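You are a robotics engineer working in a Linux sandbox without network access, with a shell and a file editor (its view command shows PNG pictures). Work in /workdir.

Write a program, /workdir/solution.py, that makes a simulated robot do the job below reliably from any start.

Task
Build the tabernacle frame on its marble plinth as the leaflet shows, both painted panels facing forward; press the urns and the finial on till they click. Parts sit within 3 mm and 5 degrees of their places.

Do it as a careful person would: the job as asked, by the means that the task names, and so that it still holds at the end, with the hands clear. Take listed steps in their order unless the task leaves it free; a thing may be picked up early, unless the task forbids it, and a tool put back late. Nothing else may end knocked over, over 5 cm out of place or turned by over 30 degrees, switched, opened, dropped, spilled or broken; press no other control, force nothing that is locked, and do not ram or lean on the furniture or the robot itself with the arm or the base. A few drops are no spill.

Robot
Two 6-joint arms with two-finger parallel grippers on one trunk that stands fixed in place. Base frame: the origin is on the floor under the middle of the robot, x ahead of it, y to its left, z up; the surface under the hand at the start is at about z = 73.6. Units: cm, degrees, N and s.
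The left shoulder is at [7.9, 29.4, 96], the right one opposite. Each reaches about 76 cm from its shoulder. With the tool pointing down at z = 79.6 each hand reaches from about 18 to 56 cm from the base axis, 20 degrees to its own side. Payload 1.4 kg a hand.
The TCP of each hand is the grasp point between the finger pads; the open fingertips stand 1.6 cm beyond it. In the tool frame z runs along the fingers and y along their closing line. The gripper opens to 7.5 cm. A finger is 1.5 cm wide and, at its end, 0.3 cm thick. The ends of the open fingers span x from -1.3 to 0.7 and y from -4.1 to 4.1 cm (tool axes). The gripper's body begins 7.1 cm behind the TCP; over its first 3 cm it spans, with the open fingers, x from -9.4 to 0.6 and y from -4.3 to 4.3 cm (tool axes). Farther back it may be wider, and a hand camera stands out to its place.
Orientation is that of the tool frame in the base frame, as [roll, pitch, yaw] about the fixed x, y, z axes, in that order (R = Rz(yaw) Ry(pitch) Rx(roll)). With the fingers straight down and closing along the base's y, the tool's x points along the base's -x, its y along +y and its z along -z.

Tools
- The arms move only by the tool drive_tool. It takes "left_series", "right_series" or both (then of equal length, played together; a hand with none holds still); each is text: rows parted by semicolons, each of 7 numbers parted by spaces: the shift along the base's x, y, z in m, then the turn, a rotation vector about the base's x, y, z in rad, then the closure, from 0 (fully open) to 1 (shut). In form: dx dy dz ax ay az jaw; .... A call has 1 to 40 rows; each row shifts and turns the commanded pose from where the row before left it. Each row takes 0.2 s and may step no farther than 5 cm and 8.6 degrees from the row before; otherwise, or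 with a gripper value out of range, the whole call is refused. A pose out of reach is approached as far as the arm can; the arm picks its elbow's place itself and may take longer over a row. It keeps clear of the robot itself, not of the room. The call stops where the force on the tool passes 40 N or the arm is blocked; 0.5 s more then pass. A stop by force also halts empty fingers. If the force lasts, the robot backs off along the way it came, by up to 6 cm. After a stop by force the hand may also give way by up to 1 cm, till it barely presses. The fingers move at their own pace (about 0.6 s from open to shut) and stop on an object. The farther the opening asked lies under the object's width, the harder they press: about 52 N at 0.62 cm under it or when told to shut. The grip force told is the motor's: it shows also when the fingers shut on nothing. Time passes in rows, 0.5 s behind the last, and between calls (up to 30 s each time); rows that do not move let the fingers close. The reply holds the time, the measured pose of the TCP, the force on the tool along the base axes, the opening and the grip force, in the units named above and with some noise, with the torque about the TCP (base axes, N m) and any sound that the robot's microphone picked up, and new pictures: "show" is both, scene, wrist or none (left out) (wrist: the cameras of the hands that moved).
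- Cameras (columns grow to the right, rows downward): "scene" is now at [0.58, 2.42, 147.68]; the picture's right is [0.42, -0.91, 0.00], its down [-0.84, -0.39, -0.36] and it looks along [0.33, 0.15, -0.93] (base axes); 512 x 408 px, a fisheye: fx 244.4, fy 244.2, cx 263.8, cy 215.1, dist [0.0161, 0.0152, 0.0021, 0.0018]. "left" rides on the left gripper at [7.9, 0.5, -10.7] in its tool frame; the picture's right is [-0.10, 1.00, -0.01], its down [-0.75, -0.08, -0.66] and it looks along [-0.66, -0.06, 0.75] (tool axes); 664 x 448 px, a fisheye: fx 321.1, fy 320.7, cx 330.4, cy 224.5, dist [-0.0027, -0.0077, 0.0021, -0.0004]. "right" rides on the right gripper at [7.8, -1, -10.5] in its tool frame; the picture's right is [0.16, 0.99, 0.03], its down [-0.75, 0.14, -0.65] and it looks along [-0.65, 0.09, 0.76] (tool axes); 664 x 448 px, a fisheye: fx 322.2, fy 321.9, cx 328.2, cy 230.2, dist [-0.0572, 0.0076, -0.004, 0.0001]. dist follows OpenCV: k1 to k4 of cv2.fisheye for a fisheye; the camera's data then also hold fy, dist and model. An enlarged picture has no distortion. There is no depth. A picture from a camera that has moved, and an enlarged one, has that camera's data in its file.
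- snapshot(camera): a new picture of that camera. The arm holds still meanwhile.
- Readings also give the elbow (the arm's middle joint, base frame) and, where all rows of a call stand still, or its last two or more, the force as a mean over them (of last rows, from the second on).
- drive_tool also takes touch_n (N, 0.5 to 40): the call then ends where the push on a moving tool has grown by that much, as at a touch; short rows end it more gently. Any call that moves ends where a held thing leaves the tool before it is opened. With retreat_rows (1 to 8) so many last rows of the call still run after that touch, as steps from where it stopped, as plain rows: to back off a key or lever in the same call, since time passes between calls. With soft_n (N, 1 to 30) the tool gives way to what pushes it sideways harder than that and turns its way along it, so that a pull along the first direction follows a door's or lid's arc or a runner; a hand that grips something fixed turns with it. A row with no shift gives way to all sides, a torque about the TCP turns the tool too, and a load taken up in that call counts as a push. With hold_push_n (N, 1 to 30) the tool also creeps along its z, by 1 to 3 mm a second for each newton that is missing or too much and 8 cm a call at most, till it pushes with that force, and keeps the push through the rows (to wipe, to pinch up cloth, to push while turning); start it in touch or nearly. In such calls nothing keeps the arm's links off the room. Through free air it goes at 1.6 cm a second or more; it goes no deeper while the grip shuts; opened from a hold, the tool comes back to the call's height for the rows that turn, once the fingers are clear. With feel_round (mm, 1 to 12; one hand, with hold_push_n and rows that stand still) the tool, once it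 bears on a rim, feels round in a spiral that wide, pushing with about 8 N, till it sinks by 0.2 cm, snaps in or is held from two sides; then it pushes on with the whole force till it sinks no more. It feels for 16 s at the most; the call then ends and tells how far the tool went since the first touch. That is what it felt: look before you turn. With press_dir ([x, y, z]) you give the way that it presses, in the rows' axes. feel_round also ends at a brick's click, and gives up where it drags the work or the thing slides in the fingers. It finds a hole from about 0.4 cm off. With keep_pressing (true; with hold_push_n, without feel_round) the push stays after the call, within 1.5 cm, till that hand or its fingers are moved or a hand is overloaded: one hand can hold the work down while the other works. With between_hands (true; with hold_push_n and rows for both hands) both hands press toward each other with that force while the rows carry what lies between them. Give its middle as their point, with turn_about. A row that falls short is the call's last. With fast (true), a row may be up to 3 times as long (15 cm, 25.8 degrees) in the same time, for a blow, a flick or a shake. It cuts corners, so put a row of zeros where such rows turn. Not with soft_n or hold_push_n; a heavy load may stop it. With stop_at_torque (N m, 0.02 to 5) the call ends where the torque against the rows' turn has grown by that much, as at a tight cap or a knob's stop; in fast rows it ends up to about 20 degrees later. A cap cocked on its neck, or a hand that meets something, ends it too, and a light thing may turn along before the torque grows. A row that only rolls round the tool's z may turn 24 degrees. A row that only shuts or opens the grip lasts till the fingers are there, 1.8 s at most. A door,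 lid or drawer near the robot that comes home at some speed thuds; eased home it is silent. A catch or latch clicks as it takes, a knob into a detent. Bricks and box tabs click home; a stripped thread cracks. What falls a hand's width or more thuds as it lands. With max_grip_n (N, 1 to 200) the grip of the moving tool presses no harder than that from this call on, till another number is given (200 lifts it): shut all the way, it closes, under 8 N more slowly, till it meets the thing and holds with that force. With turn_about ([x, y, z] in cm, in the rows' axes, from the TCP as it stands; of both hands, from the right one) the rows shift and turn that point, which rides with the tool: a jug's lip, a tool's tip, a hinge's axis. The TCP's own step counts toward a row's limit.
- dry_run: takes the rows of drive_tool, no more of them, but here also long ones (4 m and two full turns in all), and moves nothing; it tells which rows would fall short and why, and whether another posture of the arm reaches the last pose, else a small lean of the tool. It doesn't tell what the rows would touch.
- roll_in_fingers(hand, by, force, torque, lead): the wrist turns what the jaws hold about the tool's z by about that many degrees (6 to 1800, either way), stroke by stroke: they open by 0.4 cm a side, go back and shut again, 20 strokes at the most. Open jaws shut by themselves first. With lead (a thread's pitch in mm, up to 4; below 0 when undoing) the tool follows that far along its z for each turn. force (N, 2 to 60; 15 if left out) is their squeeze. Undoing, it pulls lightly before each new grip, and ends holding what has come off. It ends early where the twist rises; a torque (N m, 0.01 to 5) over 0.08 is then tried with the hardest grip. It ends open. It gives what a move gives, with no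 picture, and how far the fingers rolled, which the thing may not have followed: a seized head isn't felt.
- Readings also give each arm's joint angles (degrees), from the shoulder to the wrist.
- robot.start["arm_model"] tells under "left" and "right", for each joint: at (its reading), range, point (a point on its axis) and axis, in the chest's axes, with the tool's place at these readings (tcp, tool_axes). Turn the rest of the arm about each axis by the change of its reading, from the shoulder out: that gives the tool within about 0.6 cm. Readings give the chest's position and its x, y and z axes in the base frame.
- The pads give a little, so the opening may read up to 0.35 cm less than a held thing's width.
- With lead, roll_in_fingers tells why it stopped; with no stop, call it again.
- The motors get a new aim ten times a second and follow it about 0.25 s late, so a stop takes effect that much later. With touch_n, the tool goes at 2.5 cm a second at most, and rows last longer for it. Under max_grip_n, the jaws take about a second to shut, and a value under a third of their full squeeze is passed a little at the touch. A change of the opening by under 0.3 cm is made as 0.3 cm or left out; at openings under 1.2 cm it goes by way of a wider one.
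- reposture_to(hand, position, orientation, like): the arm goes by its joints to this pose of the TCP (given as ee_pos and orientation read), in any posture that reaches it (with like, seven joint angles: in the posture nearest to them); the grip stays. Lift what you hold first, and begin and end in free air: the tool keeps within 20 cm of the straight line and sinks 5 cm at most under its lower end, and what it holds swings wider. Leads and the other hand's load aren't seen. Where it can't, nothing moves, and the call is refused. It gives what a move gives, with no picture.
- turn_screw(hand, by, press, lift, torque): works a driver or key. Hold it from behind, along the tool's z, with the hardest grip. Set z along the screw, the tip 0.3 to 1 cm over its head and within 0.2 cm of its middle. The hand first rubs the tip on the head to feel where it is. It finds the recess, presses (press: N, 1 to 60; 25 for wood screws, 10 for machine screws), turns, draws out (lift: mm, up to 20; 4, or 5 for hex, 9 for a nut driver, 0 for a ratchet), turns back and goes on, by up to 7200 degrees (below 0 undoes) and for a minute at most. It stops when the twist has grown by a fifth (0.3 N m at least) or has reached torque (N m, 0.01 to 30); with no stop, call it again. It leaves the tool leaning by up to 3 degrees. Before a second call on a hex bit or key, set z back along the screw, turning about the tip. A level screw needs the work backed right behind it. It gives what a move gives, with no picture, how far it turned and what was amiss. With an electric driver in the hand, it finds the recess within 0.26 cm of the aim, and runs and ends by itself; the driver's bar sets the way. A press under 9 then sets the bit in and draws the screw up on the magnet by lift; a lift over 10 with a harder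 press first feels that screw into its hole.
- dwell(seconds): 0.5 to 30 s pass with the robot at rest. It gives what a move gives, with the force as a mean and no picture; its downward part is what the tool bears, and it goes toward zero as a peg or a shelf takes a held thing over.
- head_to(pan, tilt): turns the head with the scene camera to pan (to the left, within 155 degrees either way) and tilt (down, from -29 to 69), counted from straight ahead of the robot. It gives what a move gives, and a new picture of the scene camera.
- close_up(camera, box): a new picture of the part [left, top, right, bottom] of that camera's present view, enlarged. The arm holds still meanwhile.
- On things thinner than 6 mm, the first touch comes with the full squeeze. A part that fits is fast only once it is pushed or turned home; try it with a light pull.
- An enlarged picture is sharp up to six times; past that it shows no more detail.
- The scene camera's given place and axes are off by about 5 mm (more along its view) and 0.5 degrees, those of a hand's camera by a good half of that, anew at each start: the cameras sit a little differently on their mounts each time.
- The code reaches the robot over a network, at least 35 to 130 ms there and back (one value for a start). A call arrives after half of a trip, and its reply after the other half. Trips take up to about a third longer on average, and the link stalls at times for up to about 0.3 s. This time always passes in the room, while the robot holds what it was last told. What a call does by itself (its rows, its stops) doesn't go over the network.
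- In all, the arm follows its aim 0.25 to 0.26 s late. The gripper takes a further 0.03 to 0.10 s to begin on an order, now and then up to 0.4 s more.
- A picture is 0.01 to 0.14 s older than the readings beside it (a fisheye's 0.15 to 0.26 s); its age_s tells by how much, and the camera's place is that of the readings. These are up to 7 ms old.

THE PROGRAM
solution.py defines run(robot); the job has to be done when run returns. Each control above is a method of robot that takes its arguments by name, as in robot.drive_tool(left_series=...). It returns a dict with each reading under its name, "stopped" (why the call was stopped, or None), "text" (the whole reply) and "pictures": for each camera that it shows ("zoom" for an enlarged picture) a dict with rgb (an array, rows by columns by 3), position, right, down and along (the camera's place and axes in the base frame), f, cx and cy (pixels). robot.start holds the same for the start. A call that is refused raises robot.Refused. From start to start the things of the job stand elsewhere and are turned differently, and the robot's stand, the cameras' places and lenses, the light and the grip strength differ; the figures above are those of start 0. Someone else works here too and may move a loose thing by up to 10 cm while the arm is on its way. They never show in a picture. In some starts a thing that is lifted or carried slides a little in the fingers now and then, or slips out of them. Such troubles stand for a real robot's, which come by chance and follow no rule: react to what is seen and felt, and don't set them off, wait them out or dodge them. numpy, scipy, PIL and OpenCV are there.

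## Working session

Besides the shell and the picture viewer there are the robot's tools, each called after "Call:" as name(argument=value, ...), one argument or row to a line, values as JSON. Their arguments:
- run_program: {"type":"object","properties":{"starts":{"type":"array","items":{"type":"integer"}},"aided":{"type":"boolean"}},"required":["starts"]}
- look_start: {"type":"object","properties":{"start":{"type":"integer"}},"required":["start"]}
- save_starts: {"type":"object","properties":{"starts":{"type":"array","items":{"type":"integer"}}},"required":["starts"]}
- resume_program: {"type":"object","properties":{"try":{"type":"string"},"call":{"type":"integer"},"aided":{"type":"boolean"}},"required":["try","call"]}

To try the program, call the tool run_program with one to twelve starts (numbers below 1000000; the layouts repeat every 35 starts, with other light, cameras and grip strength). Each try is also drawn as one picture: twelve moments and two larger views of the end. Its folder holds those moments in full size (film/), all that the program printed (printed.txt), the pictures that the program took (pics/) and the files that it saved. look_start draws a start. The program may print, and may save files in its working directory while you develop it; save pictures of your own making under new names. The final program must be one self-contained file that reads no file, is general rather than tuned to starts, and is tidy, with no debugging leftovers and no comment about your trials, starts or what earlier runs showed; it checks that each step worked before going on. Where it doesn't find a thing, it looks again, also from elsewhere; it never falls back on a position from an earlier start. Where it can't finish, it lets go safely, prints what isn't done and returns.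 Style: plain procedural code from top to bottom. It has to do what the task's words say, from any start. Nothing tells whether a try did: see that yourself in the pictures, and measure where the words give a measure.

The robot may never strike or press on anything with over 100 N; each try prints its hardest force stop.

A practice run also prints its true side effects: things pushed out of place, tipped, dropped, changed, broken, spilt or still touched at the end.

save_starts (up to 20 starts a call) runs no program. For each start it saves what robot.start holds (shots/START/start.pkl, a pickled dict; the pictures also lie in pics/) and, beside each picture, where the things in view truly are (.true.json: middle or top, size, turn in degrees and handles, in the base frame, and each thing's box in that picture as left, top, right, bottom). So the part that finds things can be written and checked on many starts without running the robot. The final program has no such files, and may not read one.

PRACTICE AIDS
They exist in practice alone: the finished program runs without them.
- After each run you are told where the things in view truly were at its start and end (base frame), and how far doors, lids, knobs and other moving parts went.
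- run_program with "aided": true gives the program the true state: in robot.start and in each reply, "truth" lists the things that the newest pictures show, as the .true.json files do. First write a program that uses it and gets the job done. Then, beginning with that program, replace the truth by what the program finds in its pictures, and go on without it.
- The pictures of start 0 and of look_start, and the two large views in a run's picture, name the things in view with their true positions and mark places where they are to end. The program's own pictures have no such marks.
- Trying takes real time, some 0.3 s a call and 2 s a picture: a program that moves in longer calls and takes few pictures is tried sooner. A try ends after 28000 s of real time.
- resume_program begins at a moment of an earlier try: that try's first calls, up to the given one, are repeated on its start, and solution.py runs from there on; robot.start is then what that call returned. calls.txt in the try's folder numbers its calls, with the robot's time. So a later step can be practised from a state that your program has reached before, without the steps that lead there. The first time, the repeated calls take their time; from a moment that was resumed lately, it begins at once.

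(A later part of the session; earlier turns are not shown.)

```bash
cd /workdir && cat src/70_look.py src/80_plan.py
```

```text
# ---------------------------------------------------------------- looking

DOWN = turn(180 * Y)
ATTITUDES = np.array([turn(-tilt * Y) @ turn(swing * X) @ DOWN @ turn(roll * Z) for tilt in range(-15, 91, 15)
                      for swing in range(-50, 51, 25) for roll in range(-100, 101, 25)])


def enlarged(world, name, view, points, least=20):
    """A picture of the square that holds these points in a camera's view."""
    pixels = project(view, points)
    half = min(max(np.ptp(pixels, axis=0).max() / 2, least), view['size'].min() / 2 - 1)
    centre = np.clip((pixels.min(0) + pixels.max(0)) / 2, half, view['size'] - half)
    box = [int(v) for v in (*(centre - half), *(centre + half))]
    return world['robot'].close_up(camera=name, box=box)['pictures']['zoom']


def survey(world, level):
    """The whole work top, in enlarged pictures of the scene camera."""
    spots = [(30, y) for y in (58, 29, 4, -20, -45)] + [(66, y) for y in (56, 23, -8, -40)]
    tiles = [enlarged(world, 'scene', world['overview'], [(*spot, level)], 55) for spot in spots]
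    return make_view(mosaic(tiles), world['scene'], robot_balls(world))


def landmarks(world, *ignored):
    return without(world['parts'] + [world['mat'], world['racks']], *ignored, *(arm['held'] for arm in world['arms']))


def without_fingers(balls):
    return balls[balls[:, 3] > FINGER[:, 3].max()]


def glance(world, part, things):
    """An enlarged view of a part from the scene camera, in a list that is empty if the part is hidden."""
    camera, balls, middle = dict(world['scene']), without_fingers(robot_balls(world)), middle_of(part)
    if seen_contour(dict(world['overview'], balls=balls), part, things)[2].sum() < 20:
        return []
    around = middle + (part['shape']['radius'] + 3) * compass(4) @ camera['pose'][:3, :3].T
    view = make_view(mosaic([enlarged(world, 'scene', world['overview'], around, 35)], 1200), camera, balls)
    fit([view], landmarks(world, part), things, [freedom([camera], middle, 0.1, 0.1)], (0.15, 0.1, 0.07, 0.04))
    return [view]


def locate_hand(world, arm, picture, ignored=()):
    """Find where a hand's camera truly was, from the known things in its picture, and learn from that."""
    arm['trim'] = np.eye(4)
    joints = solve_joints(arm, camera_pose(picture) @ inverse(arm['mount']))[0]
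    expected = true_links(arm, joints)[-1] @ true_mount(arm)
    camera = {'grey': arm['grey']}
    view, own_balls = make_view(picture, camera), arm_balls(arm, joints, arm['width'])
    targets, things = landmarks(world, *ignored), blockers(world)

    def put_camera(at):
        camera['pose'] = at
        view['balls'] = np.vstack([placed_balls(at @ inverse(expected), own_balls),
                                   present_balls(other_arm(world, arm))])

    least_doubt, tried = max(1.2 * 0.6 ** len(arm['sightings']), 0.2), [(0.55, expected, None)]
    for doubt, swings in ((least_doubt, (9, 3) if least_doubt > 0.2 else ()), (0.6, ()), (0.8, (5, 2))):
        put_camera(expected)
        for degrees in swings:
            swing_into_line(view, targets, things, degrees * doubt)
            put_camera(camera['pose'])
        free = freedom([camera], eye_of(view), 1.5 * doubt, 3 * doubt)
        spreads = np.geomspace(1.5 * doubt, 0.05, 10 if doubt > 0.2 else 6)
        certainty = inverse(fit([view], targets, things, [free], spreads)) - 0.999 * np.eye(6)
        noise = free['basis'] @ inverse(certainty) @ free['basis'].T * 4 + np.diag(np.repeat([0.04, 0.0015], 3) ** 2)
        matched, shown = agreement([view], targets, things)
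        tried.append((matched * (shown > 100) - 0.03 * (doubt != least_doubt), camera['pose'], noise))
        if best(tried)[0] > 0.72:
            break
    view['matched'], at, noise = best(tried)
    put_camera(at)
    if noise is not None:
        arm['sightings'].append({'pose': at, 'joints': joints, 'weight': inverse(np.linalg.cholesky(noise))})
        calibrate(arm)
    return view


def look(world, arm, ignored=()):
    """A view from a hand; afterwards the hand's pose agrees with it."""
    picture = world['robot'].snapshot(camera=arm['name'])['pictures'][arm['name']]
    view = locate_hand(world, arm, picture, ignored)
    arm['read'] = camera_pose(picture) @ inverse(arm['mount'])
    arm['joints'] = solve_joints(arm, arm['read'])[0]
    trim_to(arm, view['camera'])
    return view


def trim_to(arm, camera):
    arm['trim'] = camera['pose'] @ inverse(tool_pose(arm) @ true_mount(arm)) @ arm['trim']
    carry_along(arm)


def viewpoint(world, arm, points, distances, cost, margin=2.0, ignored=()):
    """The cheapest joint angles from which the hand's camera shows the points, with that cost."""
    centre, mount = points.mean(0), true_mount(arm)
    tools = shift(centre) @ turn(heading(centre - arm['foot']) * Z) @ ATTITUDES
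    tools = np.vstack([tools @ shift(-moved(mount, far * unit(Z - 0.3 * Y))) for far in distances])
    joints, room = joints_for(arm, tools)
    usable = (room > 8) & (wrist_reach(arm, joints) > 10)
    joints, eyes = joints[usable], (tools[usable] @ mount)[:, :3, 3]
    costs, found = cost(joints, eyes), [(np.inf, None)]
    for k in np.argsort(costs):
        if costs[k] > found[-1][0]:
            break
        balls = np.vstack([arm_balls(arm, joints[k], arm['width']), present_balls(other_arm(world, arm))])
        total = costs[k] + 10 * hidden(eyes[k], points, without(blockers(world), *ignored), balls).mean()
        if total < found[-1][0] and clearance(world, arm, joints[[k]], margin + 1) > margin:
            found.append((total, joints[k]))
    return found[-1]


def learn_arm(world, arm):
    """Look at the parts from several unlike postures, to learn how the arm differs from its readings."""
    for _ in range(12):
        if len(arm['sightings']) >= 7:
            return
        middles = np.array([middle_of(part) for part in world['parts']])
        known = np.array([s['joints'] for s in arm['sightings']] + [arm['joints']])
        step = 45 + 20 * len(arm['sightings'])

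        def novelty(joints, eyes):
            return np.abs(cdist(joints * [2, 1, 1, 1, 1, 0.6], known * [2, 1, 1, 1, 1, 0.6]).min(1) - step) / 10

        spots = moved(world['mat']['pose'], [(x, -10, 3) for x in (-28, -10, 10, 28)])
        spots = [spot for spot in spots if (length(middles - spot) < 22).sum() > 2]
        cost, joints = min((viewpoint(world, arm, spot[None], (26, 33, 40), novelty, 3.5) for spot in spots),
                           key=lambda entry: entry[0])
        if joints is None:
            break
        travel(world, arm, joints, 3.5)
        look(world, arm)
    raise Setback('the %s hand cannot find its bearings' % arm['name'])


def learn_scale(world):
    """The pictures leave the size of the world open; the arms' known lengths settle it."""
    eye = world['scene']['pose'][:3, 3]

    def misses(values):
        grown = [[dict(s, pose=shift(values[0] * (s['pose'][:3, 3] - eye)) @ s['pose']) for s in arm['sightings']]
                 for arm in world['arms']]
        return np.concatenate([values[:1] / 0.02, *map(misfits, world['arms'], values[1:].reshape(2, -1), grown)])

    for arm in world['arms']:
        arm['trim'] = np.eye(4)
    guess = np.concatenate([[0], *(arm['errors'] for arm in world['arms'])])
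    rescale(world, 1 + least_squares(misses, guess, x_scale='jac', ftol=1e-4).x[0])
    for arm in world['arms']:
        calibrate(arm)

# ---------------------------------------------------------------- choosing grips

# The leaflet's steps after the plinth: kind, place along the plinth, height of its foot,
# and how far it slides down onto its seat.
STEPS = [[('apron', 0, 1.4, 0.6)], [('pedestal', end * SPAN, 2, 1.2) for end in ENDS], [('sill', 0, 5, 2)],
         [('base', end * SPAN, 6.2, 0.8) for end in ENDS], [('column', end * SPAN, 7.8, 0.9) for end in ENDS],
         [('landscape', 0, 5.4, 0.8)], [('capital', end * SPAN, 17, 2.5) for end in ENDS], [('frieze', 0, 18.6, 0.9)],
         [('cornice', 0, 20.8, 1.9)], [('pediment', 0, 21.8, 0.8)],
         [('finial', 0, 25.4, 0.9)], [('urn', end * URN_SPAN, 21.8, 0.9) for end in ENDS]]

# A capital is let go this far up its peg, as the landscape leaves the fingers no room lower down.
SLIDE = {'capital': 1.1}

ONE_WAY, TWO_WAYS, FOUR_WAYS, ALL_ROUND = ([yaw * Z for yaw in range(0, 360, step)] for step in (360, 180, 90, 30))

# Where the fingers can pinch each kind: x, z, the height of the face below, the width,
# the turns of the closing line from y, and how much less that pinch is liked.
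PINCHES = {
    'plinth': [(SPAN, 2.6, 2, 1.25, FOUR_WAYS, 0)],
    'apron': [(x, 2.5, 0, 0.8, TWO_WAYS, abs(x) / 3) for x in (0, -3.8, 3.8)],
    'landscape': [(x, z, 0, 1, TWO_WAYS, abs(x) / 3) for x in (0, -3.8, 3.8) for z in (11.7, 8)],
    'sill': [(x, 0.6, 0, 5.2, TWO_WAYS if x else ONE_WAY, x / 2) for x in (0, 4, 8)],
    'cornice': [(x, 0.55, 0, 5.6, TWO_WAYS if x else ONE_WAY, x / 2) for x in (0, 4, 8)]
    + [(TENON_SPAN, 1.45, 1, 0.8, FOUR_WAYS, 10)],
    'frieze': [(x, 1.2, 0, 3.8, TWO_WAYS if x else ONE_WAY, x / 2) for x in (0, 3.5, 7)]
    + [(URN_SPAN, 3.1, 2.2, 0.8, ALL_ROUND, 20)],
    'pediment': [(0, 1.9, 0, 2.4, ONE_WAY, 0), (3, 1.3, 0, 2.4, TWO_WAYS, 1), (0, 4.05, 3.6, 0.8, ALL_ROUND[:6], 12)],
    'column': [(0, z, 0, 2.12 - 0.03 * z, ONE_WAY, abs(z - 6) / 4) for z in (8, 6, 3.5)],
    'pedestal': [(0, 1.9, 0, 3.8, ONE_WAY, 0), (0, 3.9, 3, 0.8, ALL_ROUND[:3], 5)],
    'capital': [(0, 1.2, 0, 3, ONE_WAY, 0)],
    'base': [(0, 0.6, 0, 3.04, ONE_WAY, 0), (0, 2.05, 1.6, 0.8, ONE_WAY, 8)],
    'urn': [(0, 2.2, 0, 2.38, ONE_WAY, 0), (0, 1.75, -9, 3.5, [90 * X, -90 * X], 8)],
    'finial': [(0, 1.4, 0, 2, ONE_WAY, 0), (0, 1.48, -9, 2.97, [90 * X, -90 * X], 8)],
}
PANELS, PRESSED = ('apron', 'landscape'), ('urn', 'finial')

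# Some parts can be taken askew by up to three times these turns; they right themselves between the pads.
SLANTS = {'apron': 7 * X, 'landscape': 7 * X, 'capital': 7 * Z, 'pedestal': 7 * Z, 'base': 5.5 * X}
BACK_OFF, LIFT = 4.5, 3.5
HARDEST_PUSH = 30


def opening_for(width):
    return np.clip(1.15 * width + 1.1, 2.8, FULL_OPENING)


def grips(kind, form, scale):
    """Tool poses in a part's frame, with their widths and costs."""
    found, part = [], {'shape': form, 'pose': np.eye(4)}
    for x, z, ledge, width, spins, cost in PINCHES[kind]:
        shallow = z - ledge < 1
        slopes = [0] if ledge < 0 else range(-50, 51, 10) if ledge else range(-180, 180, 10)
        for spin, slope, short in itertools.product(spins, slopes, [1.25] if shallow else [0, 0.7, 1.25]):
            tool = shift([x * scale, 0, z * scale]) @ turn(spin) @ turn(slope * Y) @ DOWN @ shift(-short * Z)
            finger = placed_balls(tool, FINGER)
            too_low = max(ledge * scale + 0.15 - (finger[:, 2] - finger[:, 3]).min(), 0) if abs(slope) <= 50 else 0
            if too_low < 0.45 and gaps(placed_balls(tool, PALM), [part], 1).min() > 0.3:
                found.append((shift(too_low * Z) @ tool, width * scale, cost + (short + too_low - 0.6 * shallow) ** 2))
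    return [np.array(column) for column in zip(*found)]


def symmetries(kind):
    return hinge(0 * Z, 2, np.arange(0, 360, 360 / (FOLDS[kind] or 24)))


def approaches(tools):
    """The poses that a tool passes just before and after it grips or lets go."""
    return np.stack([tools, shift(LIFT / 2 * Z) @ tools, shift(LIFT * Z) @ tools,
                     tools @ shift(-BACK_OFF / 2 * Z), tools @ shift(-BACK_OFF * Z)], -3)


def tool_costs(arm, tools, opening, things, floor):
    """How awkward these tool poses are for an arm to grip or let go in; infinite where it cannot."""
    costs = np.full(len(tools), np.inf)
    hand = hand_balls(arm, opening)
    above_floor = (tools[:, 2, :3] @ hand[:, :3].T + tools[:, 2, 3:] - 1.2 * hand[:, 3]).min(1) > floor
    usable = np.flatnonzero(above_floor & (tools[:, 2, 2] < 0.2) & (np.abs(tools[:, 2, 1]) < 0.6))
    usable = usable[joints_for(arm, tools[usable])[1] > 2]
    joints, room = joints_for(arm, approaches(tools[usable]))
    room = np.minimum(room, 2 * wrist_reach(arm, joints) - 13).min(1)
    usable, joints, room = usable[room > 2], joints[room > 2], room[room > 2]
    if len(usable):
        balls = arm_balls(arm, joints.reshape(-1, 6), opening)
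        apart, margins = arm_gaps(arm, balls, things, 1.8), np.clip(0.25 * balls[:, 3:, 3], 0.1, 0.6)
        least, spare = (gap.reshape(len(usable), -1).min(1) for gap in (apart - margins / 2, apart - margins))
        sight, bend = tools[usable, :3, :3] @ -arm['mount'][:3, 3], joints[..., 2].min(1) - arm['crook']
        tight = np.where(least > 0, 2.5 * np.maximum(1.2 - spare, 0) ** 2 + 40 * np.maximum(-spare, 0), np.inf)
        strained = 16 * np.exp(-room / 4) + (np.maximum(30 - bend, 0) / 8) ** 2 + (joints[:, 0, 4] / 50 - 1.8) ** 2
        tilted = angle(sight, -Z) / 90 + (angle(tools[usable, :3, 2], -Z) / 55) ** 2 + 6 * np.abs(tools[usable, 2, 1])
        costs[usable] = tight + strained + tilted
    return costs


def grip_table(world, part, at, choices, slants=(0,)):
    """For each arm and each of the grips, its cost on a part in this pose, and the tool pose that has it."""
    upright, widths, _ = choices
    variants = []
    for slant in slants:
        askew = turn(slant * SLANTS.get(part['kind'], Z)) @ upright
        askew[:, :3, 3] = upright[:, :3, 3]
        variants += [(at @ turned_round @ askew, 2 * abs(slant) + slant ** 2) for turned_round in symmetries(part['kind'])]
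    tools, extra = map(np.array, zip(*variants))
    mat = world['mat']
    floor = min(mat['pose'][2, 3], moved(at, part['shape']['corners'])[:, 2].min())
    things = obstacles(world, part, world['table'], mat if floor > mat['pose'][2, 3] - 0.1 else None)
    costs = np.zeros((2, *tools.shape[:2])) + extra[:, None]
    for (side, arm), width in itertools.product(enumerate(world['arms']), set(widths.round(1))):
        some = widths.round(1) == width
        found = tool_costs(arm, tools[:, some].reshape(-1, 4, 4), opening_for(width), things, floor)
        costs[side][:, some] += found.reshape(len(tools), -1)
    return costs.min(1), tools[costs.argmin(1), np.arange(len(widths))]


def free_places(world, part, count, rests, shunned=()):
    """Poses in which a part can lie on the mat with room around it; those between the arms come first."""
    form, mat = part['shape'], world['mat']
    spots = moved(mat['pose'], world['scale'] * np.mgrid[-46:47:2, -22:8:2, 0:1].reshape(3, -1).T)
    half = np.where(form['size'] == form['size'].max(), form['size'] / 2 - 1, 0)
    for rest in rests:
        folds = FOLDS[part['kind']] if abs(turn(rest)[2, 2]) > 0.99 else 1
        for yaw in np.arange(0, 360 / folds, 30) if folds else [0]:
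            axes = (turn(yaw * Z) @ turn(rest))[:3, :3]
            balls = table((spots[:, None] + np.linspace(-half, half, 7) @ axes.T * [1, 1, 0]).reshape(-1, 3) + Z, 2)
            room = np.minimum(gaps(balls, without(blockers(world), part, mat), 6), -beyond_mat(world, balls[:, :3]).max(1))
            room = np.minimum(room, gaps(balls, shunned, 20) - 10).reshape(len(spots), -1).min(1)
            worth = np.where(room > 2, room - 0.4 * cdist(spots, [arm['foot'] for arm in world['arms']]).max(1), -np.inf)
            for _ in range(count):
                if np.isfinite(worth.max()):
                    spot = spots[worth.argmax()]
                    worth[length(spots - spot) < 13] = -np.inf
                    yield settled(world, form, axes, spot)


def pick_table(world, part):
    slants = range(-3, 4) if part['kind'] in SLANTS else (0,)
    return grip_table(world, part, part['pose'], world['grips'][part['kind']], slants)


def grudges(world, tools):
    """Added costs for tool poses like those that went wrong."""
    costs = np.zeros(tools.shape[:-2])
    for failed in world['failures']:
        apart = (tools - failed)[..., :3, :] / [0.5, 0.5, 0.5, 3]
        costs += 8 * np.exp(-(apart ** 2).sum((-2, -1)))
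    return costs


def plan_move(world, part, goals):
    """The cheapest way to bring a part to one of the goals, by way of the mat if need be: its first carry."""
    choices = world['grips'][part['kind']]
    places = [part['pose'], *goals]
    tables = [pick_table(world, part)] + [grip_table(world, part, at, choices) for at in goals]
    if not goals or np.isinf(tables[0][0]).all() or all(np.isinf(costs).all() for costs, _ in tables[1:]):
        return None
    for count, rests, enough in ((0, [], 18), (2, [0 * X], 30), (5, RESTS[part['kind']], np.inf)):
        for at in free_places(world, part, count, rests):
            places.append(at)
            tables.append(grip_table(world, part, at, choices))
        costs = np.array([costs + grudges(world, tools) + choices[2] / 2 + 3 for costs, tools in tables])
        carries = np.array([(row + costs).min((1, 2)) for row in costs])
        total, after, _ = dijkstra(np.where(np.isfinite(carries), carries, 0), indices=range(1, len(goals) + 1),
                                   return_predecessors=True, min_only=True)
        if total[0] < enough:
            both = costs[0] + costs[after[0]]
            side, grip = np.unravel_index(both.argmin(), both.shape)
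            return {'part': part, 'cost': total[0], 'arm': world['arms'][side], 'width': choices[1][grip],
                    'tool': tables[0][1][side, grip], 'grip': choices[0][grip], 'final': after[0] <= len(goals),
                    'place': tables[after[0]][1][side, grip] @ inverse(choices[0][grip])}
    return None


def loose_parts(world, kind=None):
    return [part for part in world['parts'] if 'seat' not in part and kind in (None, part['kind'])]


def plan_aside(world, part, shunned):
    """A carry that takes a part well away from some things."""
    move = plan_move(world, part, list(free_places(world, part, 4, RESTS[part['kind']][:1], shunned)))
    return move and dict(move, final=False)


def plan_clearing(world, part, goals, depth=2):
    """A carry that takes away a neighbour that keeps the hands from a part or from its goal."""
    ends = [dict(part, pose=at) for at in (part['pose'], *goals)]
    near = [other for other in without(loose_parts(world), part)
            if gaps(table(middle_of(other), other['shape']['radius']), ends, 13) < 12]
    for group in itertools.chain(*(itertools.combinations(near, count) for count in (1, 2, 3))):
        cleared = dict(world, parts=without(world['parts'], *group))
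        tables = [pick_table(cleared, part)] + [grip_table(cleared, part, at, world['grips'][part['kind']]) for at in goals]
        if all(np.isfinite(costs).any() for costs, _ in tables):
            for other in group:
                move = plan_aside(world, other, ends) or (depth > 1 and plan_clearing(world, other, [], depth - 1))
                if move:
                    return move
    return None


def plan_rescue(world):
    """A carry that takes a part from where the rising frame would keep the hands from it."""
    plinth, seats = the_plinth(world), open_seats(world)
    for part in loose_parts(world):
        if not part.get('free') and length(middle_of(part) - middle_of(plinth)) < 28:
            earlier = seats[:max(k for k, seat in enumerate(seats) if seat[0] == part['kind'])]
            frame = [{'shape': world['shapes'][seat[0]], 'pose': seat_pose(world, seat)} for seat in earlier]
            now, then = (pick_table(dict(world, parts=frame_parts(world) + more), part)[0].min() for more in ([], frame))
            part['free'] = not then > now + 6
            move = not part['free'] and plan_aside(world, part, [plinth])
            if move:
                return move
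    return None


def plan_step(world, seat):
    """The next carry toward filling a seat."""
    parts, goal = loose_parts(world, seat[0]), shift(SLIDE.get(seat[0], 0) * Z) @ seat_pose(world, seat)
    for plan in (plan_move, plan_clearing):
        moves = list(filter(None, (plan(world, part, [goal]) for part in parts)))
        if moves:
            return min(moves, key=lambda move: move['cost'])
    raise Setback('no hand can bring the %s to its seat' % seat[0])


def plan_press(world, part):
    """The arm and the tool pose in which the joints bend least under a push on a seated part."""
    tools, widths, costs = world['grips'][part['kind']]
    tools = np.vstack(part['pose'] @ symmetries(part['kind'])[:, None] @ tools[(widths == widths[0]) & (costs < 1)])
    options = []
    for arm in world['arms']:
        joints = joints_for(arm, tools)[0]
        lead = HARDEST_PUSH * overdrive(arm, joints, part['pose'][:3, 3])
        beyond = np.maximum(joints + lead - arm['limits'][:, 1] + 2, 0).max(1)
        costs = tool_costs(arm, tools, opening_for(widths[0]), obstacles(world, part), 0)
        costs += np.abs(lead[:, 3:]).max(1) / 2 + beyond + grudges(world, tools)
        options.append((-costs.min(), arm, tools[costs.argmin()], widths[0]))
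    if np.isinf(best(options)[0]):
        raise Setback('no hand can press the %s' % part['kind'])
    return best(options)[1:]
```

```bash
cd /workdir && cat src/82_stock.py src/85_skill.py src/90_run.py
```

```text
# ---------------------------------------------------------------- keeping track of the parts

CLOSE_FIT = (0.3, 0.2, 0.15, 0.1, 0.06, 0.04)


def frame_parts(world):
    return [part for part in world['parts'] if 'seat' in part]


def the_plinth(world):
    """The plinth, with its front taken to be the long side that is nearer to the robot."""
    for plinth in loose_parts(world, 'plinth'):
        plinth['seat'] = ('plinth', 0, 0, 0)
        if plinth['pose'][:3, 1] @ world['rearward'] < 0:
            plinth['pose'] = plinth['pose'] @ turn(180 * Z)
        world['rearward'] = plinth['pose'][:3, 1]
    return next(part for part in world['parts'] if part['kind'] == 'plinth')


def seat_pose(world, seat):
    return the_plinth(world)['pose'] @ shift(world['scale'] * (seat[1] * X + seat[2] * Z))


def see_frame(world, view, spreads=CLOSE_FIT[2:]):
    """Refit what is built so far as one; tells whether the view bears it out."""
    frame = frame_parts(world)
    free = freedom(frame, middle_of(the_plinth(world)), [spreads[0], spreads[0], 0.001], [0.01, 0.01, 4 * spreads[0]])
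    fit([view], frame, blockers(world), [free], spreads)
    matched, shown = agreement([view], frame, blockers(world))
    return matched > 0.5 or shown < 100


def still_there(world, view, part):
    """Refit a loose part, widely only where that fits clearly better; tells whether the view bears it out."""
    before, tried = part['pose'], []
    for doubt, handicap in ((0.2, 0), (1, 0.1)):
        part['pose'] = before
        fit([view], [part], blockers(world), [resting_freedom(world, part, doubt)], CLOSE_FIT)
        matched, shown = agreement([view], [part], blockers(world))
        tried.append((matched - handicap, shown, part['pose']))
    matched, shown, part['pose'] = best(tried)
    if likeness(world, [view], part, without(blockers(world), part)) > 0.4 or (matched > 0.75 and shown > 15):
        return True
    part['pose'] = before
    return False


def forget(world, part):
    world['parts'], world['ghosts'] = without(world['parts'], part), world['ghosts'] + [part]


def forget_gone(world, view, parts):
    """Forget those of the parts that a view shows not to be there, but keep clear of their places for a while."""
    for part in sorted(parts, key=lambda part: length(middle_of(part) - eye_of(view))):
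        matched, shown = agreement([view], [part], blockers(world))
        if shown > 25 and matched < 0.55 and not still_there(world, view, part):
            forget(world, part)


def follow_mat(world, view):
    """Should the mat have slid, move all that is on it along."""
    mat, things = world['mat'], blockers(world)
    trial = dict(mat)
    fit([view], [trial], without(things, mat), [freedom([trial], mat['pose'][:3, 3], [3, 3, 0.001], [0.001, 0.001, 4])],
        np.geomspace(2.5, 0.05, 14))
    if agreement([view], [trial], without(things, mat))[0] > agreement([view], [mat], without(things, mat))[0] + 0.1:
        slide = trial['pose'] @ inverse(mat['pose'])
        for thing in world['parts'] + [mat, world['racks'], world['easel']]:
            thing['pose'] = slide @ thing['pose']


def take_stock(world):
    """With the arms out of the way, forget the parts that are not where they were, and find them anew."""
    for arm in world['arms']:
        park(world, arm)
    view = survey(world, world['mat']['pose'][2, 3])
    follow_mat(world, view)
    frame = sorted(frame_parts(world), key=lambda part: part['seat'][2])
    if frame and not see_frame(world, view, CLOSE_FIT):
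        for reach, yaws in ((12, range(-90, 90, 4)), (2, range(-4, 5))):
            slide_into_line(view, frame, without(blockers(world), *frame), reach, yaws)
        see_frame(world, view, CLOSE_FIT)
    forget_gone(world, view, world['parts'])
    world['ghosts'] = []
    find_parts(world, view)
    search(world, view)


def search(world, view):
    """Look with the hands for missing parts, first where the scene camera cannot see."""
    spots = moved(world['mat']['pose'], world['scale'] * np.mgrid[-52:53:2, -26:17:2, 1:2].reshape(3, -1).T)
    spots = spots[gaps(table(spots, 0), world['parts'] + world['fixtures'], 2) > 1]
    wanted = np.ones(len(spots))
    wanted[visible(view, spots, blockers(world))] = 0.02
    for _ in range(6):
        if not missing_kinds(world):
            break
        together = cdist(spots, spots) < 7
        group = np.flatnonzero(together[(together @ wanted).argmax()])
        group = group[wanted[group] > wanted[group].max() / 2]

        def slant(joints, eyes):
            return angle(eyes - spots[group].mean(0), Z) / 20 + world['chance'].uniform(0, 1, len(eyes))

        options = [(*viewpoint(world, arm, spots[group], (24, 32), slant, 3), arm) for arm in world['arms']]
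        _, joints, arm = min(options, key=lambda option: option[0])
        wanted[group] *= 0.5
        if joints is not None:
            park(world, other_arm(world, arm))
            travel(world, arm, joints, 3)
            view = look(world, arm)
            find_parts(world, view)
            wanted[visible(view, spots, blockers(world))] *= 0.3


def painted_side(world, view, panel):
    """Above 0 where a view bears out which side of a panel is painted, below 0 where it shows the reverse."""
    maps, votes = paint_maps(world, view), 0
    for sense in (1, -1):
        trial = dict(panel, pose=panel['pose'] @ turn(90 * (1 - sense) * Z))
        points, paints = seen_skin(view, trial, blockers(world))
        pixels, paints = project(view, points[paints != GOLD]), paints[paints != GOLD]
        votes += sense * (painted(maps, pixels, paints) - sample(maps[GOLD], pixels)).sum()
    return votes


def check_face(world, panel):
    """Look at a panel's face to be sure which side is painted."""
    spot = moved(panel['pose'], 0.85 * panel['shape']['size'][2] * Z)
    points = spot + np.outer((-3, 0, 3), panel['pose'][:3, 0])

    def slant(joints, eyes):
        return world['chance'].uniform(0, 1, len(eyes)) + 8 * (1 - np.abs(unit(eyes - spot) @ panel['pose'][:3, 1]))

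    options = [(*viewpoint(world, arm, points, (22, 30), slant, 3, [panel]), arm) for arm in world['arms']]
    _, joints, arm = min(options, key=lambda option: option[0])
    if joints is not None:
        park(world, other_arm(world, arm))
        travel(world, arm, joints, 3)
        view = look(world, arm)
        votes = painted_side(world, view, panel)
        panel['pose'] = panel['pose'] @ turn(180 * (votes < 0) * Z)
        panel['faced'] = abs(votes) > 15 and still_there(world, view, panel)
    if not panel.get('faced'):
        raise Setback('the painted side of the %s is not clear' % panel['kind'])


def get_bearings(world):
    """Raise the arms, find the mat and the parts, and learn the arms' errors."""
    robot, arms = world['robot'], world['arms']
    for arm in arms:
        follow(world, arm, [arm['joints'], PARKED])
    picture = robot.head_to(pan=5, tilt=62)['pictures']['scene']
    world['scene'] = {'pose': camera_pose(picture), 'grey': np.zeros(2, np.float32)}
    world['overview'] = make_view(picture, world['scene'])
    view = survey(world, 74.5)
    if not find_mat(world, view, 74.5):
        raise Setback('the mat is not in sight')
    find_parts(world, view)
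    for arm in arms:
        locate_hand(world, arm, robot.start['pictures'][arm['name']])
        learn_arm(world, arm)
        park(world, arm)
    learn_scale(world)
    world['grips'] = {kind: grips(kind, world['shapes'][kind], world['scale']) for kind in PINCHES}
    search(world, view)

# ---------------------------------------------------------------- picking and placing

SHUT = 0.3
LIGHT_GRIP, FULL_GRIP = 5, 200

# Where to try a part on its seat: how far aside, and in which direction from the line of sight.
TRIES = [(0, 0), (0.15, 180), (0.15, 0), (0.15, 90), (0.15, 270), (0, 0), *((0.28, yaw) for yaw in (150, 330, 210, 30))]
LOW_ENOUGH = {'capital': 0.7, 'urn': 0.4, 'finial': 0.4}


def see_held(world, arm, view, gain=0.04):
    """Find how the part sits in the fingers, and how well that fits; a new pose must fit better by the gain."""
    part, tool = arm['held'], tool_pose(arm)
    things = blockers(world) + [{'shape': FINGER_SHAPES[side], 'pose': tool @ shift(side * (arm['width'] / 2 + 0.12) * Y)}
                                for side in ENDS]
    views = [dict(view, balls=without_fingers(view['balls']))] + glance(world, part, things)

    def refit(in_hand, handicap):
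        part['pose'] = tool @ in_hand
        fit(views, [part], things, [freedom([part], tool[:3, 3], [0.2, 0.1, 0.2], [1, 3, 1], tool[:3, :3])], CLOSE_FIT)
        return agreement(views, [part], things)[0] - handicap, inverse(tool) @ part['pose']

    tried = [(agreement(views, [part], things)[0], part['in_hand']), refit(part['in_hand'], gain)]
    if best(tried)[0] < 0.75:
        slides = itertools.product((-0.7, 0, 0.7), (-0.6, 0, 0.6, 1.2), (-12, 0, 12))
        tried += [refit(shift([x, 0, z]) @ turn(tilt * Y) @ part['in_hand'], gain + 0.08) for x, z, tilt in slides]
    matched, part['in_hand'] = best(tried)
    carry_along(arm)
    log('  views', [np.array(agreement([v], [part], things)) for v in views], np.array([t[0] for t in tried[:2]]), len(tried))
    shot(views, world['parts'], part['kind'])
    if arm['width'] < SHUT:
        raise Setback('the %s has slipped out' % part['kind'])
    return matched


def close_on(world, arm, part, grip, width):
    """Shut the fingers; the part centres and squares itself between the pads.

    A part that is taken askew gets a light grip at first, as a hard one would wedge it in its rack.
    """
    in_hand = max(inverse(tool_pose(arm)) @ part['pose'] @ symmetries(part['kind']), key=lambda at: np.trace(at @ grip))
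    askew = in_hand @ grip
    slant = angle(askew[:3, 1], Y)
    set_opening(world, arm, 0, max_grip_n=LIGHT_GRIP if slant > 5 and part['kind'] in PANELS else FULL_GRIP)
    if not -0.45 < arm['width'] + 0.15 - width < 0.45 + slant / 15:
        raise Setback('the fingers missed the %s' % part['kind'])
    part['in_hand'] = shift(-askew[1, 3] * Y) @ turn(np.degrees(np.cross(askew[:3, 1], Y))) @ in_hand
    arm['held'] = part


def pick_up(world, move):
    """Take a part and lift it; tells whether things still lay as the move was planned for."""
    part, arm, count = move['part'], move['arm'], len(world['parts'])
    approach = inverse(part['pose']) @ move['tool']
    arm['opening'] = opening_for(move['width'])
    travel_to(world, arm, move['tool'] @ shift(-BACK_OFF * Z))
    view = look(world, arm)
    if not still_there(world, view, part):
        forget(world, part)
    forget_gone(world, view, [other for other in without(loose_parts(world), part)
                              if length(middle_of(other) - eye_of(view)) < 30])
    if world['ghosts']:
        find_parts(world, view)
        if len(world['parts']) < count:
            raise Setback('a part is not where it was')
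        world['ghosts'] = []
        return False
    home_in(world, arm, part['pose'] @ approach @ shift(-BACK_OFF * Z), 0.5)
    home_in(world, arm, part['pose'] @ approach @ shift(-0.4 * Z), 0.4)
    still_there(world, look(world, arm), part)
    home_in(world, arm, part['pose'] @ approach, 0.15)
    close_on(world, arm, part, move['grip'], move['width'])
    lift(world, arm, LIFT)
    set_opening(world, arm, 0, max_grip_n=FULL_GRIP)
    see_held(world, arm, look(world, arm), -0.05)
    return True


def lift(world, arm, height):
    """Raise the held part; where it does not come along, leave it."""
    start = tool_pose(arm)
    targets = np.array([shift(height * Z + back * unit(arm['foot'] - start[:3, 3])) @ start for back in (0, 0.5, 1, 2, 3)])
    try:
        home_in(world, arm, targets[np.minimum(joints_for(arm, targets)[1], 0).argmax()], 0.8)
    except Setback:
        if arm['width'] > SHUT and (tool_pose(arm) - start)[2, 3] < 1:
            let_go(world, arm)
        raise


def lower(world, arm, goal, depth):
    """Let the held part straight down, shaking it where it catches; gives the height at which it stays."""
    part = arm['held']
    height = (part['pose'] - goal)[2, 3]
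    tool, lowest = shift(-height * Z) @ tool_pose(arm), 0 if part['kind'] in SLIDE else -0.4
    for _ in range(8):
        aim, before = max(min(height, depth) - 0.8, lowest), min(height, depth - 0.2)
        glide(world, arm, shift(aim * Z) @ tool, 0.4, touching=True)
        log('    low %.2f'%aim, (part['pose'] - goal)[:3, 3], turn_between(goal, part['pose']).round(1), arm['force'].round())
        if max(aim + 0.35, 0.2) < (part['pose'] - goal)[2, 3] < depth - 0.15:
            wiggle(world, arm, shift(aim * Z) @ tool)
            log('    wig     ', (part['pose'] - goal)[:3, 3], turn_between(goal, part['pose']).round(1), arm['force'].round())
        height = (part['pose'] - goal)[2, 3]
        if aim == lowest or height > before - 0.15:
            break
    return height


def let_go(world, arm):
    glide(world, arm, tool_pose(arm))
    arm['held'] = None
    set_opening(world, arm, opening_for(arm['width']), max_grip_n=FULL_GRIP)
    retreats = np.array([tool_pose(arm) @ shift(-back * Z) for back in np.linspace(BACK_OFF, 0, 10)])
    glide(world, arm, retreats[np.minimum(joints_for(arm, retreats)[1], -1).argmax()])


def touch_down(world, arm, most):
    """Go on downward till the held part is borne, and let go."""
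    tool = tool_pose(arm)
    for depth in np.arange(0.9, most, 0.4):
        glide(world, arm, shift(-depth * Z) @ tool, 0.4, touching=True)
        if (tool - tool_pose(arm))[2, 3] < 0.95 * depth - 0.2:
            break
    let_go(world, arm)


def set_down(world, arm, place):
    """Put the held part on the mat."""
    part = arm['held']
    travel_to(world, arm, shift(LIFT * Z) @ place @ inverse(part['in_hand']))
    doubt = 0.6 if see_held(world, arm, look(world, arm)) > 0.55 else 3
    home_in(world, arm, shift(doubt * Z) @ place @ inverse(part['in_hand']), 0.3)
    touch_down(world, arm, doubt + 2)
    part['pose'] = settled(world, part['shape'], place[:3, :3], middle_of(part))
    if not still_there(world, look(world, arm, [part]), part):
        raise Setback('the %s did not stay where it was put' % part['kind'])


def insert(world, arm, on_plinth, depth, lead_in):
    """Line the held part up over its seat and let it down; where it meets the rim, try a little aside."""
    part, plinth = arm['held'], the_plinth(world)

    def tool_for(offset):
        return shift(offset) @ plinth['pose'] @ on_plinth @ inverse(part['in_hand'])

    def check_grip():
        joints, room = joints_for(arm, approaches(tool_for(0 * Z))[:4])
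        apart = arm_gaps(arm, arm_balls(arm, joints, arm['width']), obstacles(world, part), 1)
        if room.min() < -1 or apart.min() < -0.1:
            raise Setback('the grip on the %s no longer suits its seat' % part['kind'])

    def see_both():
        view = look(world, arm)
        if see_held(world, arm, view) < 0.5:
            raise Setback('the %s has turned in the fingers' % part['kind'])
        if not see_frame(world, view):
            raise Setback('the frame is not where it was')
        check_grip()

    check_grip()
    travel_to(world, arm, tool_for(LIFT * Z + lead_in))
    see_both()
    swoop(world, arm, tool_for((depth + 0.9) * Z + lead_in / 2), lead_in)
    see_both()
    sight = heading((part['pose'] - tool_pose(arm) @ arm['mount'])[:3, 3])
    for far, yaw in TRIES:
        aside = far * turn((sight + yaw) * Z)[:3, 0]
        hover = aside + (depth + 0.45) * Z
        for _ in range(4):
            swoop(world, arm, tool_for(hover), lead_in)
            see_both()
            goal = plinth['pose'] @ on_plinth
            miss = (part['pose'] - goal)[:3, 3] - hover
            log('    hov', aside, miss, turn_between(goal, part['pose']).round(1), 'sight %.0f' % sight)
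            if length(miss[:2]) + abs(turn_between(goal, part['pose'])[2]) * part['shape']['size'][0] / 200 < 0.1:
                break
        if lower(world, arm, goal, depth) < LOW_ENOUGH.get(part['kind'], 0.25) or part.get('clicked'):
            return
        glide(world, arm, tool_for(hover), 0.5, touching=True)
    raise Setback('the %s does not go onto its seat' % part['kind'])


def check_seat(world, view, part, home, seat):
    """See whether a part that was let go sits on its seat, is perched on it, or is gone."""
    others, tried = without(blockers(world), part), []
    rise, lean = seat[3] * world['scale'], np.degrees(min(seat[3] / part['shape']['size'][0], 0.25))
    for height, tilt in ((0, 0), (rise, 0), (rise / 2, lean), (rise / 2, -lean)):
        part['pose'] = shift(height * Z) @ home @ turn(tilt * Y)
        free = freedom([part], part['pose'][:3, 3], *((0.3, 6) if height else (0.1, 1)))
        fit([view], [part], blockers(world), [free], CLOSE_FIT[0 if height else 2:])
        tried.append((likeness(world, [view], part, others) - 0.15 * (height > 0), part['pose']))
    score, part['pose'] = best(tried)
    log('   seen', np.array([t[0] for t in tried]), middle_of(part) - middle_of(dict(part, pose=home)), turn_between(home, part['pose']))
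    shot(view, world['parts'], 'after')
    if score < 0.35:
        world['parts'] = without(world['parts'], part)
        raise Setback('the %s has fallen off' % part['kind'])
    if length(middle_of(part) - moved(home, part['shape']['middle'])) > 0.35 or angle(part['pose'][:3, 2], Z) > 5:
        raise Setback('the %s does not sit right' % part['kind'])
    part['pose'], part['seat'] = home, seat


def seat_part(world, arm, place, seat):
    part, plinth = arm['held'], the_plinth(world)
    on_plinth, slide = inverse(plinth['pose']) @ place, SLIDE.get(part['kind'], 0)
    clear_of_apron = 0.7 * np.sign(seat[1]) * plinth['pose'][:3, 0] * (part['kind'] == 'pedestal')
    try:
        insert(world, arm, on_plinth, seat[3] * world['scale'] - slide, clear_of_apron)
    except Setback as why:
        if arm['width'] > SHUT or length((part['pose'] - place)[:3, 3]) > LIFT + 1:
            glide(world, arm, shift(clear_of_apron) @ tool_pose(arm))
            raise
        print('Over its seat:', why)
    let_go(world, arm)
    check_seat(world, look(world, arm, [part]), part, shift(-slide * Z) @ plinth['pose'] @ on_plinth, seat)


def press_home(world, part):
    """Grip a seated part and push it straight down, harder and harder till it clicks."""
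    arm, tool, width = plan_press(world, part)
    grip, arm['opening'] = inverse(part['pose']) @ tool, opening_for(width)
    park(world, other_arm(world, arm))
    world['failures'].append(tool)
    travel_to(world, arm, tool @ shift(-BACK_OFF * Z))
    if not see_frame(world, look(world, arm)):
        raise Setback('the frame is not where it was')
    home = part['pose']
    home_in(world, arm, home @ grip, 0.1)
    close_on(world, arm, part, grip, width)
    tool = tool_pose(arm)

    def push(newtons):
        joints = solve_joints(arm, readings_for(arm, [shift((tool_pose(arm) - tool)[2, 3] * Z) @ tool])[0])[0]
        lead = np.outer(newtons, overdrive(arm, joints, home[:3, 3]))
        drive(world, arm, link_poses(arm, joints + lead)[-1], touching=True)

    try:
        for force in range(6, HARDEST_PUSH + 1, 3):
            push([force - 2, force - 1, force, force, force])
            log('    press', force, (part['pose'] - home)[:3, 3], turn_between(tool, tool_pose(arm)).round(1), arm['force'].round(1))
            if part.get('clicked'):
                break
        push(np.linspace(force, 1, 8))
    finally:
        arm['held'], part['pose'] = None, home
    let_go(world, arm)
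    if not part.get('clicked'):
        raise Setback('the %s did not click' % part['kind'])
    world['failures'].pop()


def put_away(world, arm):
    """Put the held part down wherever its present grip allows."""
    part, side = arm['held'], int(arm is world['arms'][1])
    grip = [inverse(part['in_hand'])[None], np.array([arm['width']]), None]
    hanging = turn_between(np.eye(4), DOWN @ part['in_hand'])
    for rest in RESTS[part['kind']] + [hanging]:
        tables = [grip_table(world, part, shift(0.5 * Z) @ at, grip) for at in free_places(world, part, 5, [rest])]
        worth, tool = best([(-np.inf, None)] + [(-costs[side, 0] - grudges(world, tools[side, 0]), tools[side, 0])
                                                for costs, tools in tables])
        if np.isfinite(worth):
            world['failures'].append(tool)
            set_down(world, arm, shift(-0.5 * Z) @ tool @ part['in_hand'])
            world['failures'].pop()
            return
    raise Setback('there is no room to put the %s down' % part['kind'])

# ---------------------------------------------------------------- the job

def open_seats(world):
    taken = [part['seat'] for part in frame_parts(world)]
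    return [seat for step in STEPS for seat in step if seat not in taken]


def unpressed(world):
    return [part for part in frame_parts(world) if part['kind'] in PRESSED and not part.get('clicked')]


def advance(world, seat):
    """Make one carry toward filling a seat. A tool pose counts among the failures till its step has worked."""
    kind = seat[0]
    parts = loose_parts(world, kind)
    if not parts or 'plinth' in missing_kinds(world):
        raise Setback('the %s is not in sight' % ('plinth' if parts else kind))
    if kind in PANELS and not parts[0].get('faced'):
        check_face(world, parts[0])
    move = plan_rescue(world) or plan_step(world, seat)
    park(world, other_arm(world, move['arm']))
    world['failures'].append(move['tool'])
    if pick_up(world, move):
        world['failures'][-1] = move['place'] @ move['grip']
        if move['final']:
            seat_part(world, move['arm'], move['place'], seat)
        else:
            set_down(world, move['arm'], move['place'])
    world['failures'].pop()


def free_hands(world):
    """Put down what a hand still holds, and open and raise a hand that has shut on something else or on nothing."""
    for arm in world['arms']:
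        if arm['opening'] == 0:
            glide(world, arm, tool_pose(arm))
            if arm['held'] and arm['width'] > SHUT:
                lift(world, arm, 2.5)
                see_held(world, arm, look(world, arm))
                put_away(world, arm)
            else:
                world['parts'] = without(world['parts'], arm['held'])
                let_go(world, arm)


def build(world):
    """Fill the seats in the leaflet's order; after a setback, see how things stand and go on from there."""
    least_left, fruitless, unsure = np.inf, 0, False
    while fruitless < 14:
        try:
            if unsure:
                free_hands(world)
                take_stock(world)
            if unpressed(world):
                press_home(world, unpressed(world)[0])
            elif open_seats(world):
                advance(world, open_seats(world)[0])
            else:
                return
            unsure = not open_seats(world) and not unpressed(world)
        except Setback as why:
            print('Setback:', why)
            fruitless, unsure = fruitless + 1, True
        left = 2 * len(open_seats(world)) + len(unpressed(world))
        least_left, fruitless = min(left, least_left), 0 if left < least_left else fruitless + 1
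```

```bash
cd /workdir && cat exp/dbg.py exp/e3.py; cat tools/lg.sh; cat tools/sum.py
```

```text
# ---- development hooks (not part of the final program)
import pickle,time,traceback
np.set_printoptions(precision=2,suppress=True,linewidth=200)
LOG=open('log.txt','w');T0=time.time();DBG={'calls':0,'truth':None,'t':0,'world':None}
def log(*a): print('%4d %4.0fs'%(DBG['calls'],time.time()-T0),*a,file=LOG,flush=True)
class Spy:
    def __init__(s,r): s.r=r;s.start=r.start;s.Refused=r.Refused
    def __getattr__(s,n):
        f=getattr(s.r,n)
        def g(**k):
            o=f(**k);DBG['calls']+=1
            if o.get('truth'): DBG['truth']=o['truth']
            if n=='head_to': DBG['truth0']=o.get('truth');DBG['head']=o
            if n=='drive_tool':
                ex=[l for l in o['text'].split('\n') if l and not l.startswith(('t:','left_','right_','chest','head','left joints allow','right joints allow','truth','stops so far'))]
                DBG['text']=[l[:150] for l in o['text'].split('\n') if 'joints allow' in l] if DBG.get('verbose') else ''
                if ex or o['stopped']: log('   !',o['stopped'],[e[:200] for e in ex])
            return o
        return g
def dump(world,name):
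    w={k:v for k,v in world.items() if k not in('robot','grips','shapes','fixtures','racks','easel','room','table')};w['overview']={k:v for k,v in w['overview'].items() if k not in('rgb','tones')}
    ps=w['parts']+[w['mat']];sh=[p.pop('shape') for p in ps]
    pickle.dump((w,DBG.get('truth0') if name[0]=='w' else DBG['truth'],DBG['calls']),open(name+'.pkl','wb'))
    for p,s in zip(ps,sh): p['shape']=s
_locate_hand=locate_hand
def locate_hand(world,arm,picture,ignored=()):
    DBG['world']=world
    if 'grips' in world: dump(world,'k%04d'%DBG['calls'])
    arm['trim']=np.eye(4);q=solve_joints(arm,camera_pose(picture)@inverse(arm['mount']))[0];E=true_links(arm,q)[-1]@true_mount(arm)
    v=_locate_hand(world,arm,picture,ignored)
    log('  look',arm['name'],q.round(),'m%.2f'%v['matched'],'d%.2f a%.2f'%(length(eye_of(v)-E[:3,3]),length(turn_between(E,v['camera']['pose']))))
    return v
_mosaic=mosaic
def mosaic(tiles,*k):
    if 'tiles' not in DBG: DBG['tiles']=1;pickle.dump((DBG['head'],tiles),open('survey.pkl','wb'))
    return _mosaic(tiles,*k)
def restore(robot,path):
    w,DBG['truth0'],DBG['calls']=pickle.load(open('/workdir/runs/'+path+'.pkl','rb'))
    w['robot']=Spy(robot);w.setdefault('ghosts',[]);w.setdefault('failures',[]);furnish(w);w['grips']={k:grips(k,w['shapes'][k],w['scale']) for k in PINCHES};DBG['world']=w;DBG['tiles']=1
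    for a in w['arms']: read_arm(a,robot.start);a['aim']=a['read']
    return w
def shot(view,things,name):
    if isinstance(view,list): return [shot(v,things,name+'_s'*k) for k,v in enumerate(view)]
    im=np.ascontiguousarray(np.clip(view['rgb']-30,0,255).astype(np.uint8)[...,::-1])
    for t in things:
        p,_,w,_=seen_contour(view,t,blockers(DBG['world']))
        for u,k in zip(project(view,p),w): cv2.circle(im,tuple(np.round(u*8).astype(int)),4,(0,255,0) if k>.5 else (255,0,255),-1,cv2.LINE_AA,3)
    cv2.imwrite('o%04d_%s.jpg'%(DBG['calls'],name),im[::-1,::-1] if view['dist'] is not None else im)
_see_held=see_held
def see_held(world,arm,view,*a):
    p=arm['held'];h=p['in_hand'];m=-1
    try: m=_see_held(world,arm,view,*a)
    finally: d=p['in_hand']@inverse(h);log('  held',p['kind'],'m%.2f'%m,d[:3,3],turn_between(np.eye(4),d),'w',arm['width'])
    return m
def truth_of(kind):
    return [(t['centre'],t['yaw'],t['tilt'],t['foot_top_z']) for t in DBG['truth'] or [] if kind in t['name']]
_pick_up=pick_up
def pick_up(w,mv):
    log('==',mv['part']['kind'],'%.0f'%mv['cost'],mv['arm']['name'],mv['final'],'w%.1f tilt %.0f %.0f'%(mv['width'],angle(mv['tool'][:3,2],-Z),angle((mv['place']@mv['grip'])[:3,2],-Z)));return _pick_up(w,mv)
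_advance=advance
def advance(w,seat):
    dump(w,'w%04d'%DBG['calls']);log('dump',seat[0]);return _advance(w,seat)
import builtins
def print(*a,**k):
    if 'file' not in k: log('>>',*a)
    else: builtins.print(*a,**k)
_find_parts=find_parts
def find_parts(w,view):
    n=len(w['parts']);m=missing_kinds(w);_find_parts(w,view)
    log('  find',m if len(m)<6 else len(m),[(p['kind'],round(float(p['score']),2),round(angle(p['pose'][:3,2],Z))) for p in w['parts'][n:]][-6:],'missing',missing_kinds(w));shot(view,w['parts'],'find')
_press_home=press_home
def press_home(w,p):
    dump(w,'w%04d'%DBG['calls']);log('dump press',p['kind']);return _press_home(w,p)
_drive=drive
def drive(w,arm,readings,touching=False,**o):
    a0=arm['aim']
    try: return _drive(w,arm,readings,touching,**o)
    finally: log('      d',arm['name'][0],'T' if touching else 'F',len(readings),(readings[-1]-a0)[:3,3],'miss',(arm['read']-readings[-1])[:3,3],'%.1f'%length(turn_between(readings[-1],arm['read'])),arm['force'].round(),arm['joints'].round(),DBG.get('text',''))
RESUME=None
def run(robot):
    if RESUME: w=restore(robot,RESUME)
    else:
        w={'robot':Spy(robot),'arms':[make_arm(robot.start,n) for n in('left','right')],'parts':[],'ghosts':[],'failures':[],'rearward':X,'chance':np.random.default_rng(0)};DBG['world']=w
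        get_bearings(w)
    build(w);log('open',open_seats(w))
    dump(w,'w%04d'%DBG['calls'])
# lg.sh RUN from to [all]
f=/workdir/runs/$1/log.txt
if [ -n "$4" ]; then awk -v a=$2 -v b=$3 '$1>=a && $1<=b' $f | cut -c1-5,11-200; else awk -v a=$2 -v b=$3 '$1>=a && $1<=b' $f | grep -v -e '  d [lr] ' -e '  views' | cut -c1-5,11-200; fi
import sys,re,glob
for d in sorted(sum([glob.glob('/workdir/runs/'+a+'*') for a in sys.argv[1:]],[])):
    out=d.split('/')[-1]+':';asides=[];last=''
    for l in open(d+'/log.txt'):
        last=l;t=l[11:].strip();n=l[:4].strip()
        if t.startswith('=='):
            f=t.split();out+=' %s%s/%s%s'%('' if f[4]=='True' else '+',f[1][:5],f[3][0],'p' if float(f[5][1:])<.81 and f[1]!='apron' else '');asides=[]
        elif t.startswith('hov'):
            a=t.split(']')[0]
            if a not in asides:
                if asides: out+='*'
                asides.append(a)
        elif t.startswith('wig'): out+='~'
        elif t.startswith('>>'): out+='\n   [%s %s]'%(n,t[3:110])
        elif t.startswith('!'):
            m=re.search(r'heard: ([^\']*)',t);out+=' <%s %s>'%(n,m.group(1) if m else t[2:60]) if not t.startswith('! stopped') else ''
        elif t.startswith('press'): out=re.sub(r' P\d+( <[^>]*>)?$',r'\1',out)+' P'+t.split()[1]
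        elif t.startswith('find'): out+=' {%s miss %s}'%(n,t.split('missing')[1].strip(" []").replace("'",''))
        elif t.startswith('held'):
            v=[float(x) for x in re.findall(r'-?\d+\.\d*',t)]
            if max(map(abs,v[1:4]))>.25 or v[0]<.7: out+='(%s m%.2f s%.1f)'%(n,v[0],max(map(abs,v[1:4])))
    print(out,'\n  END',last[:100].strip())
```

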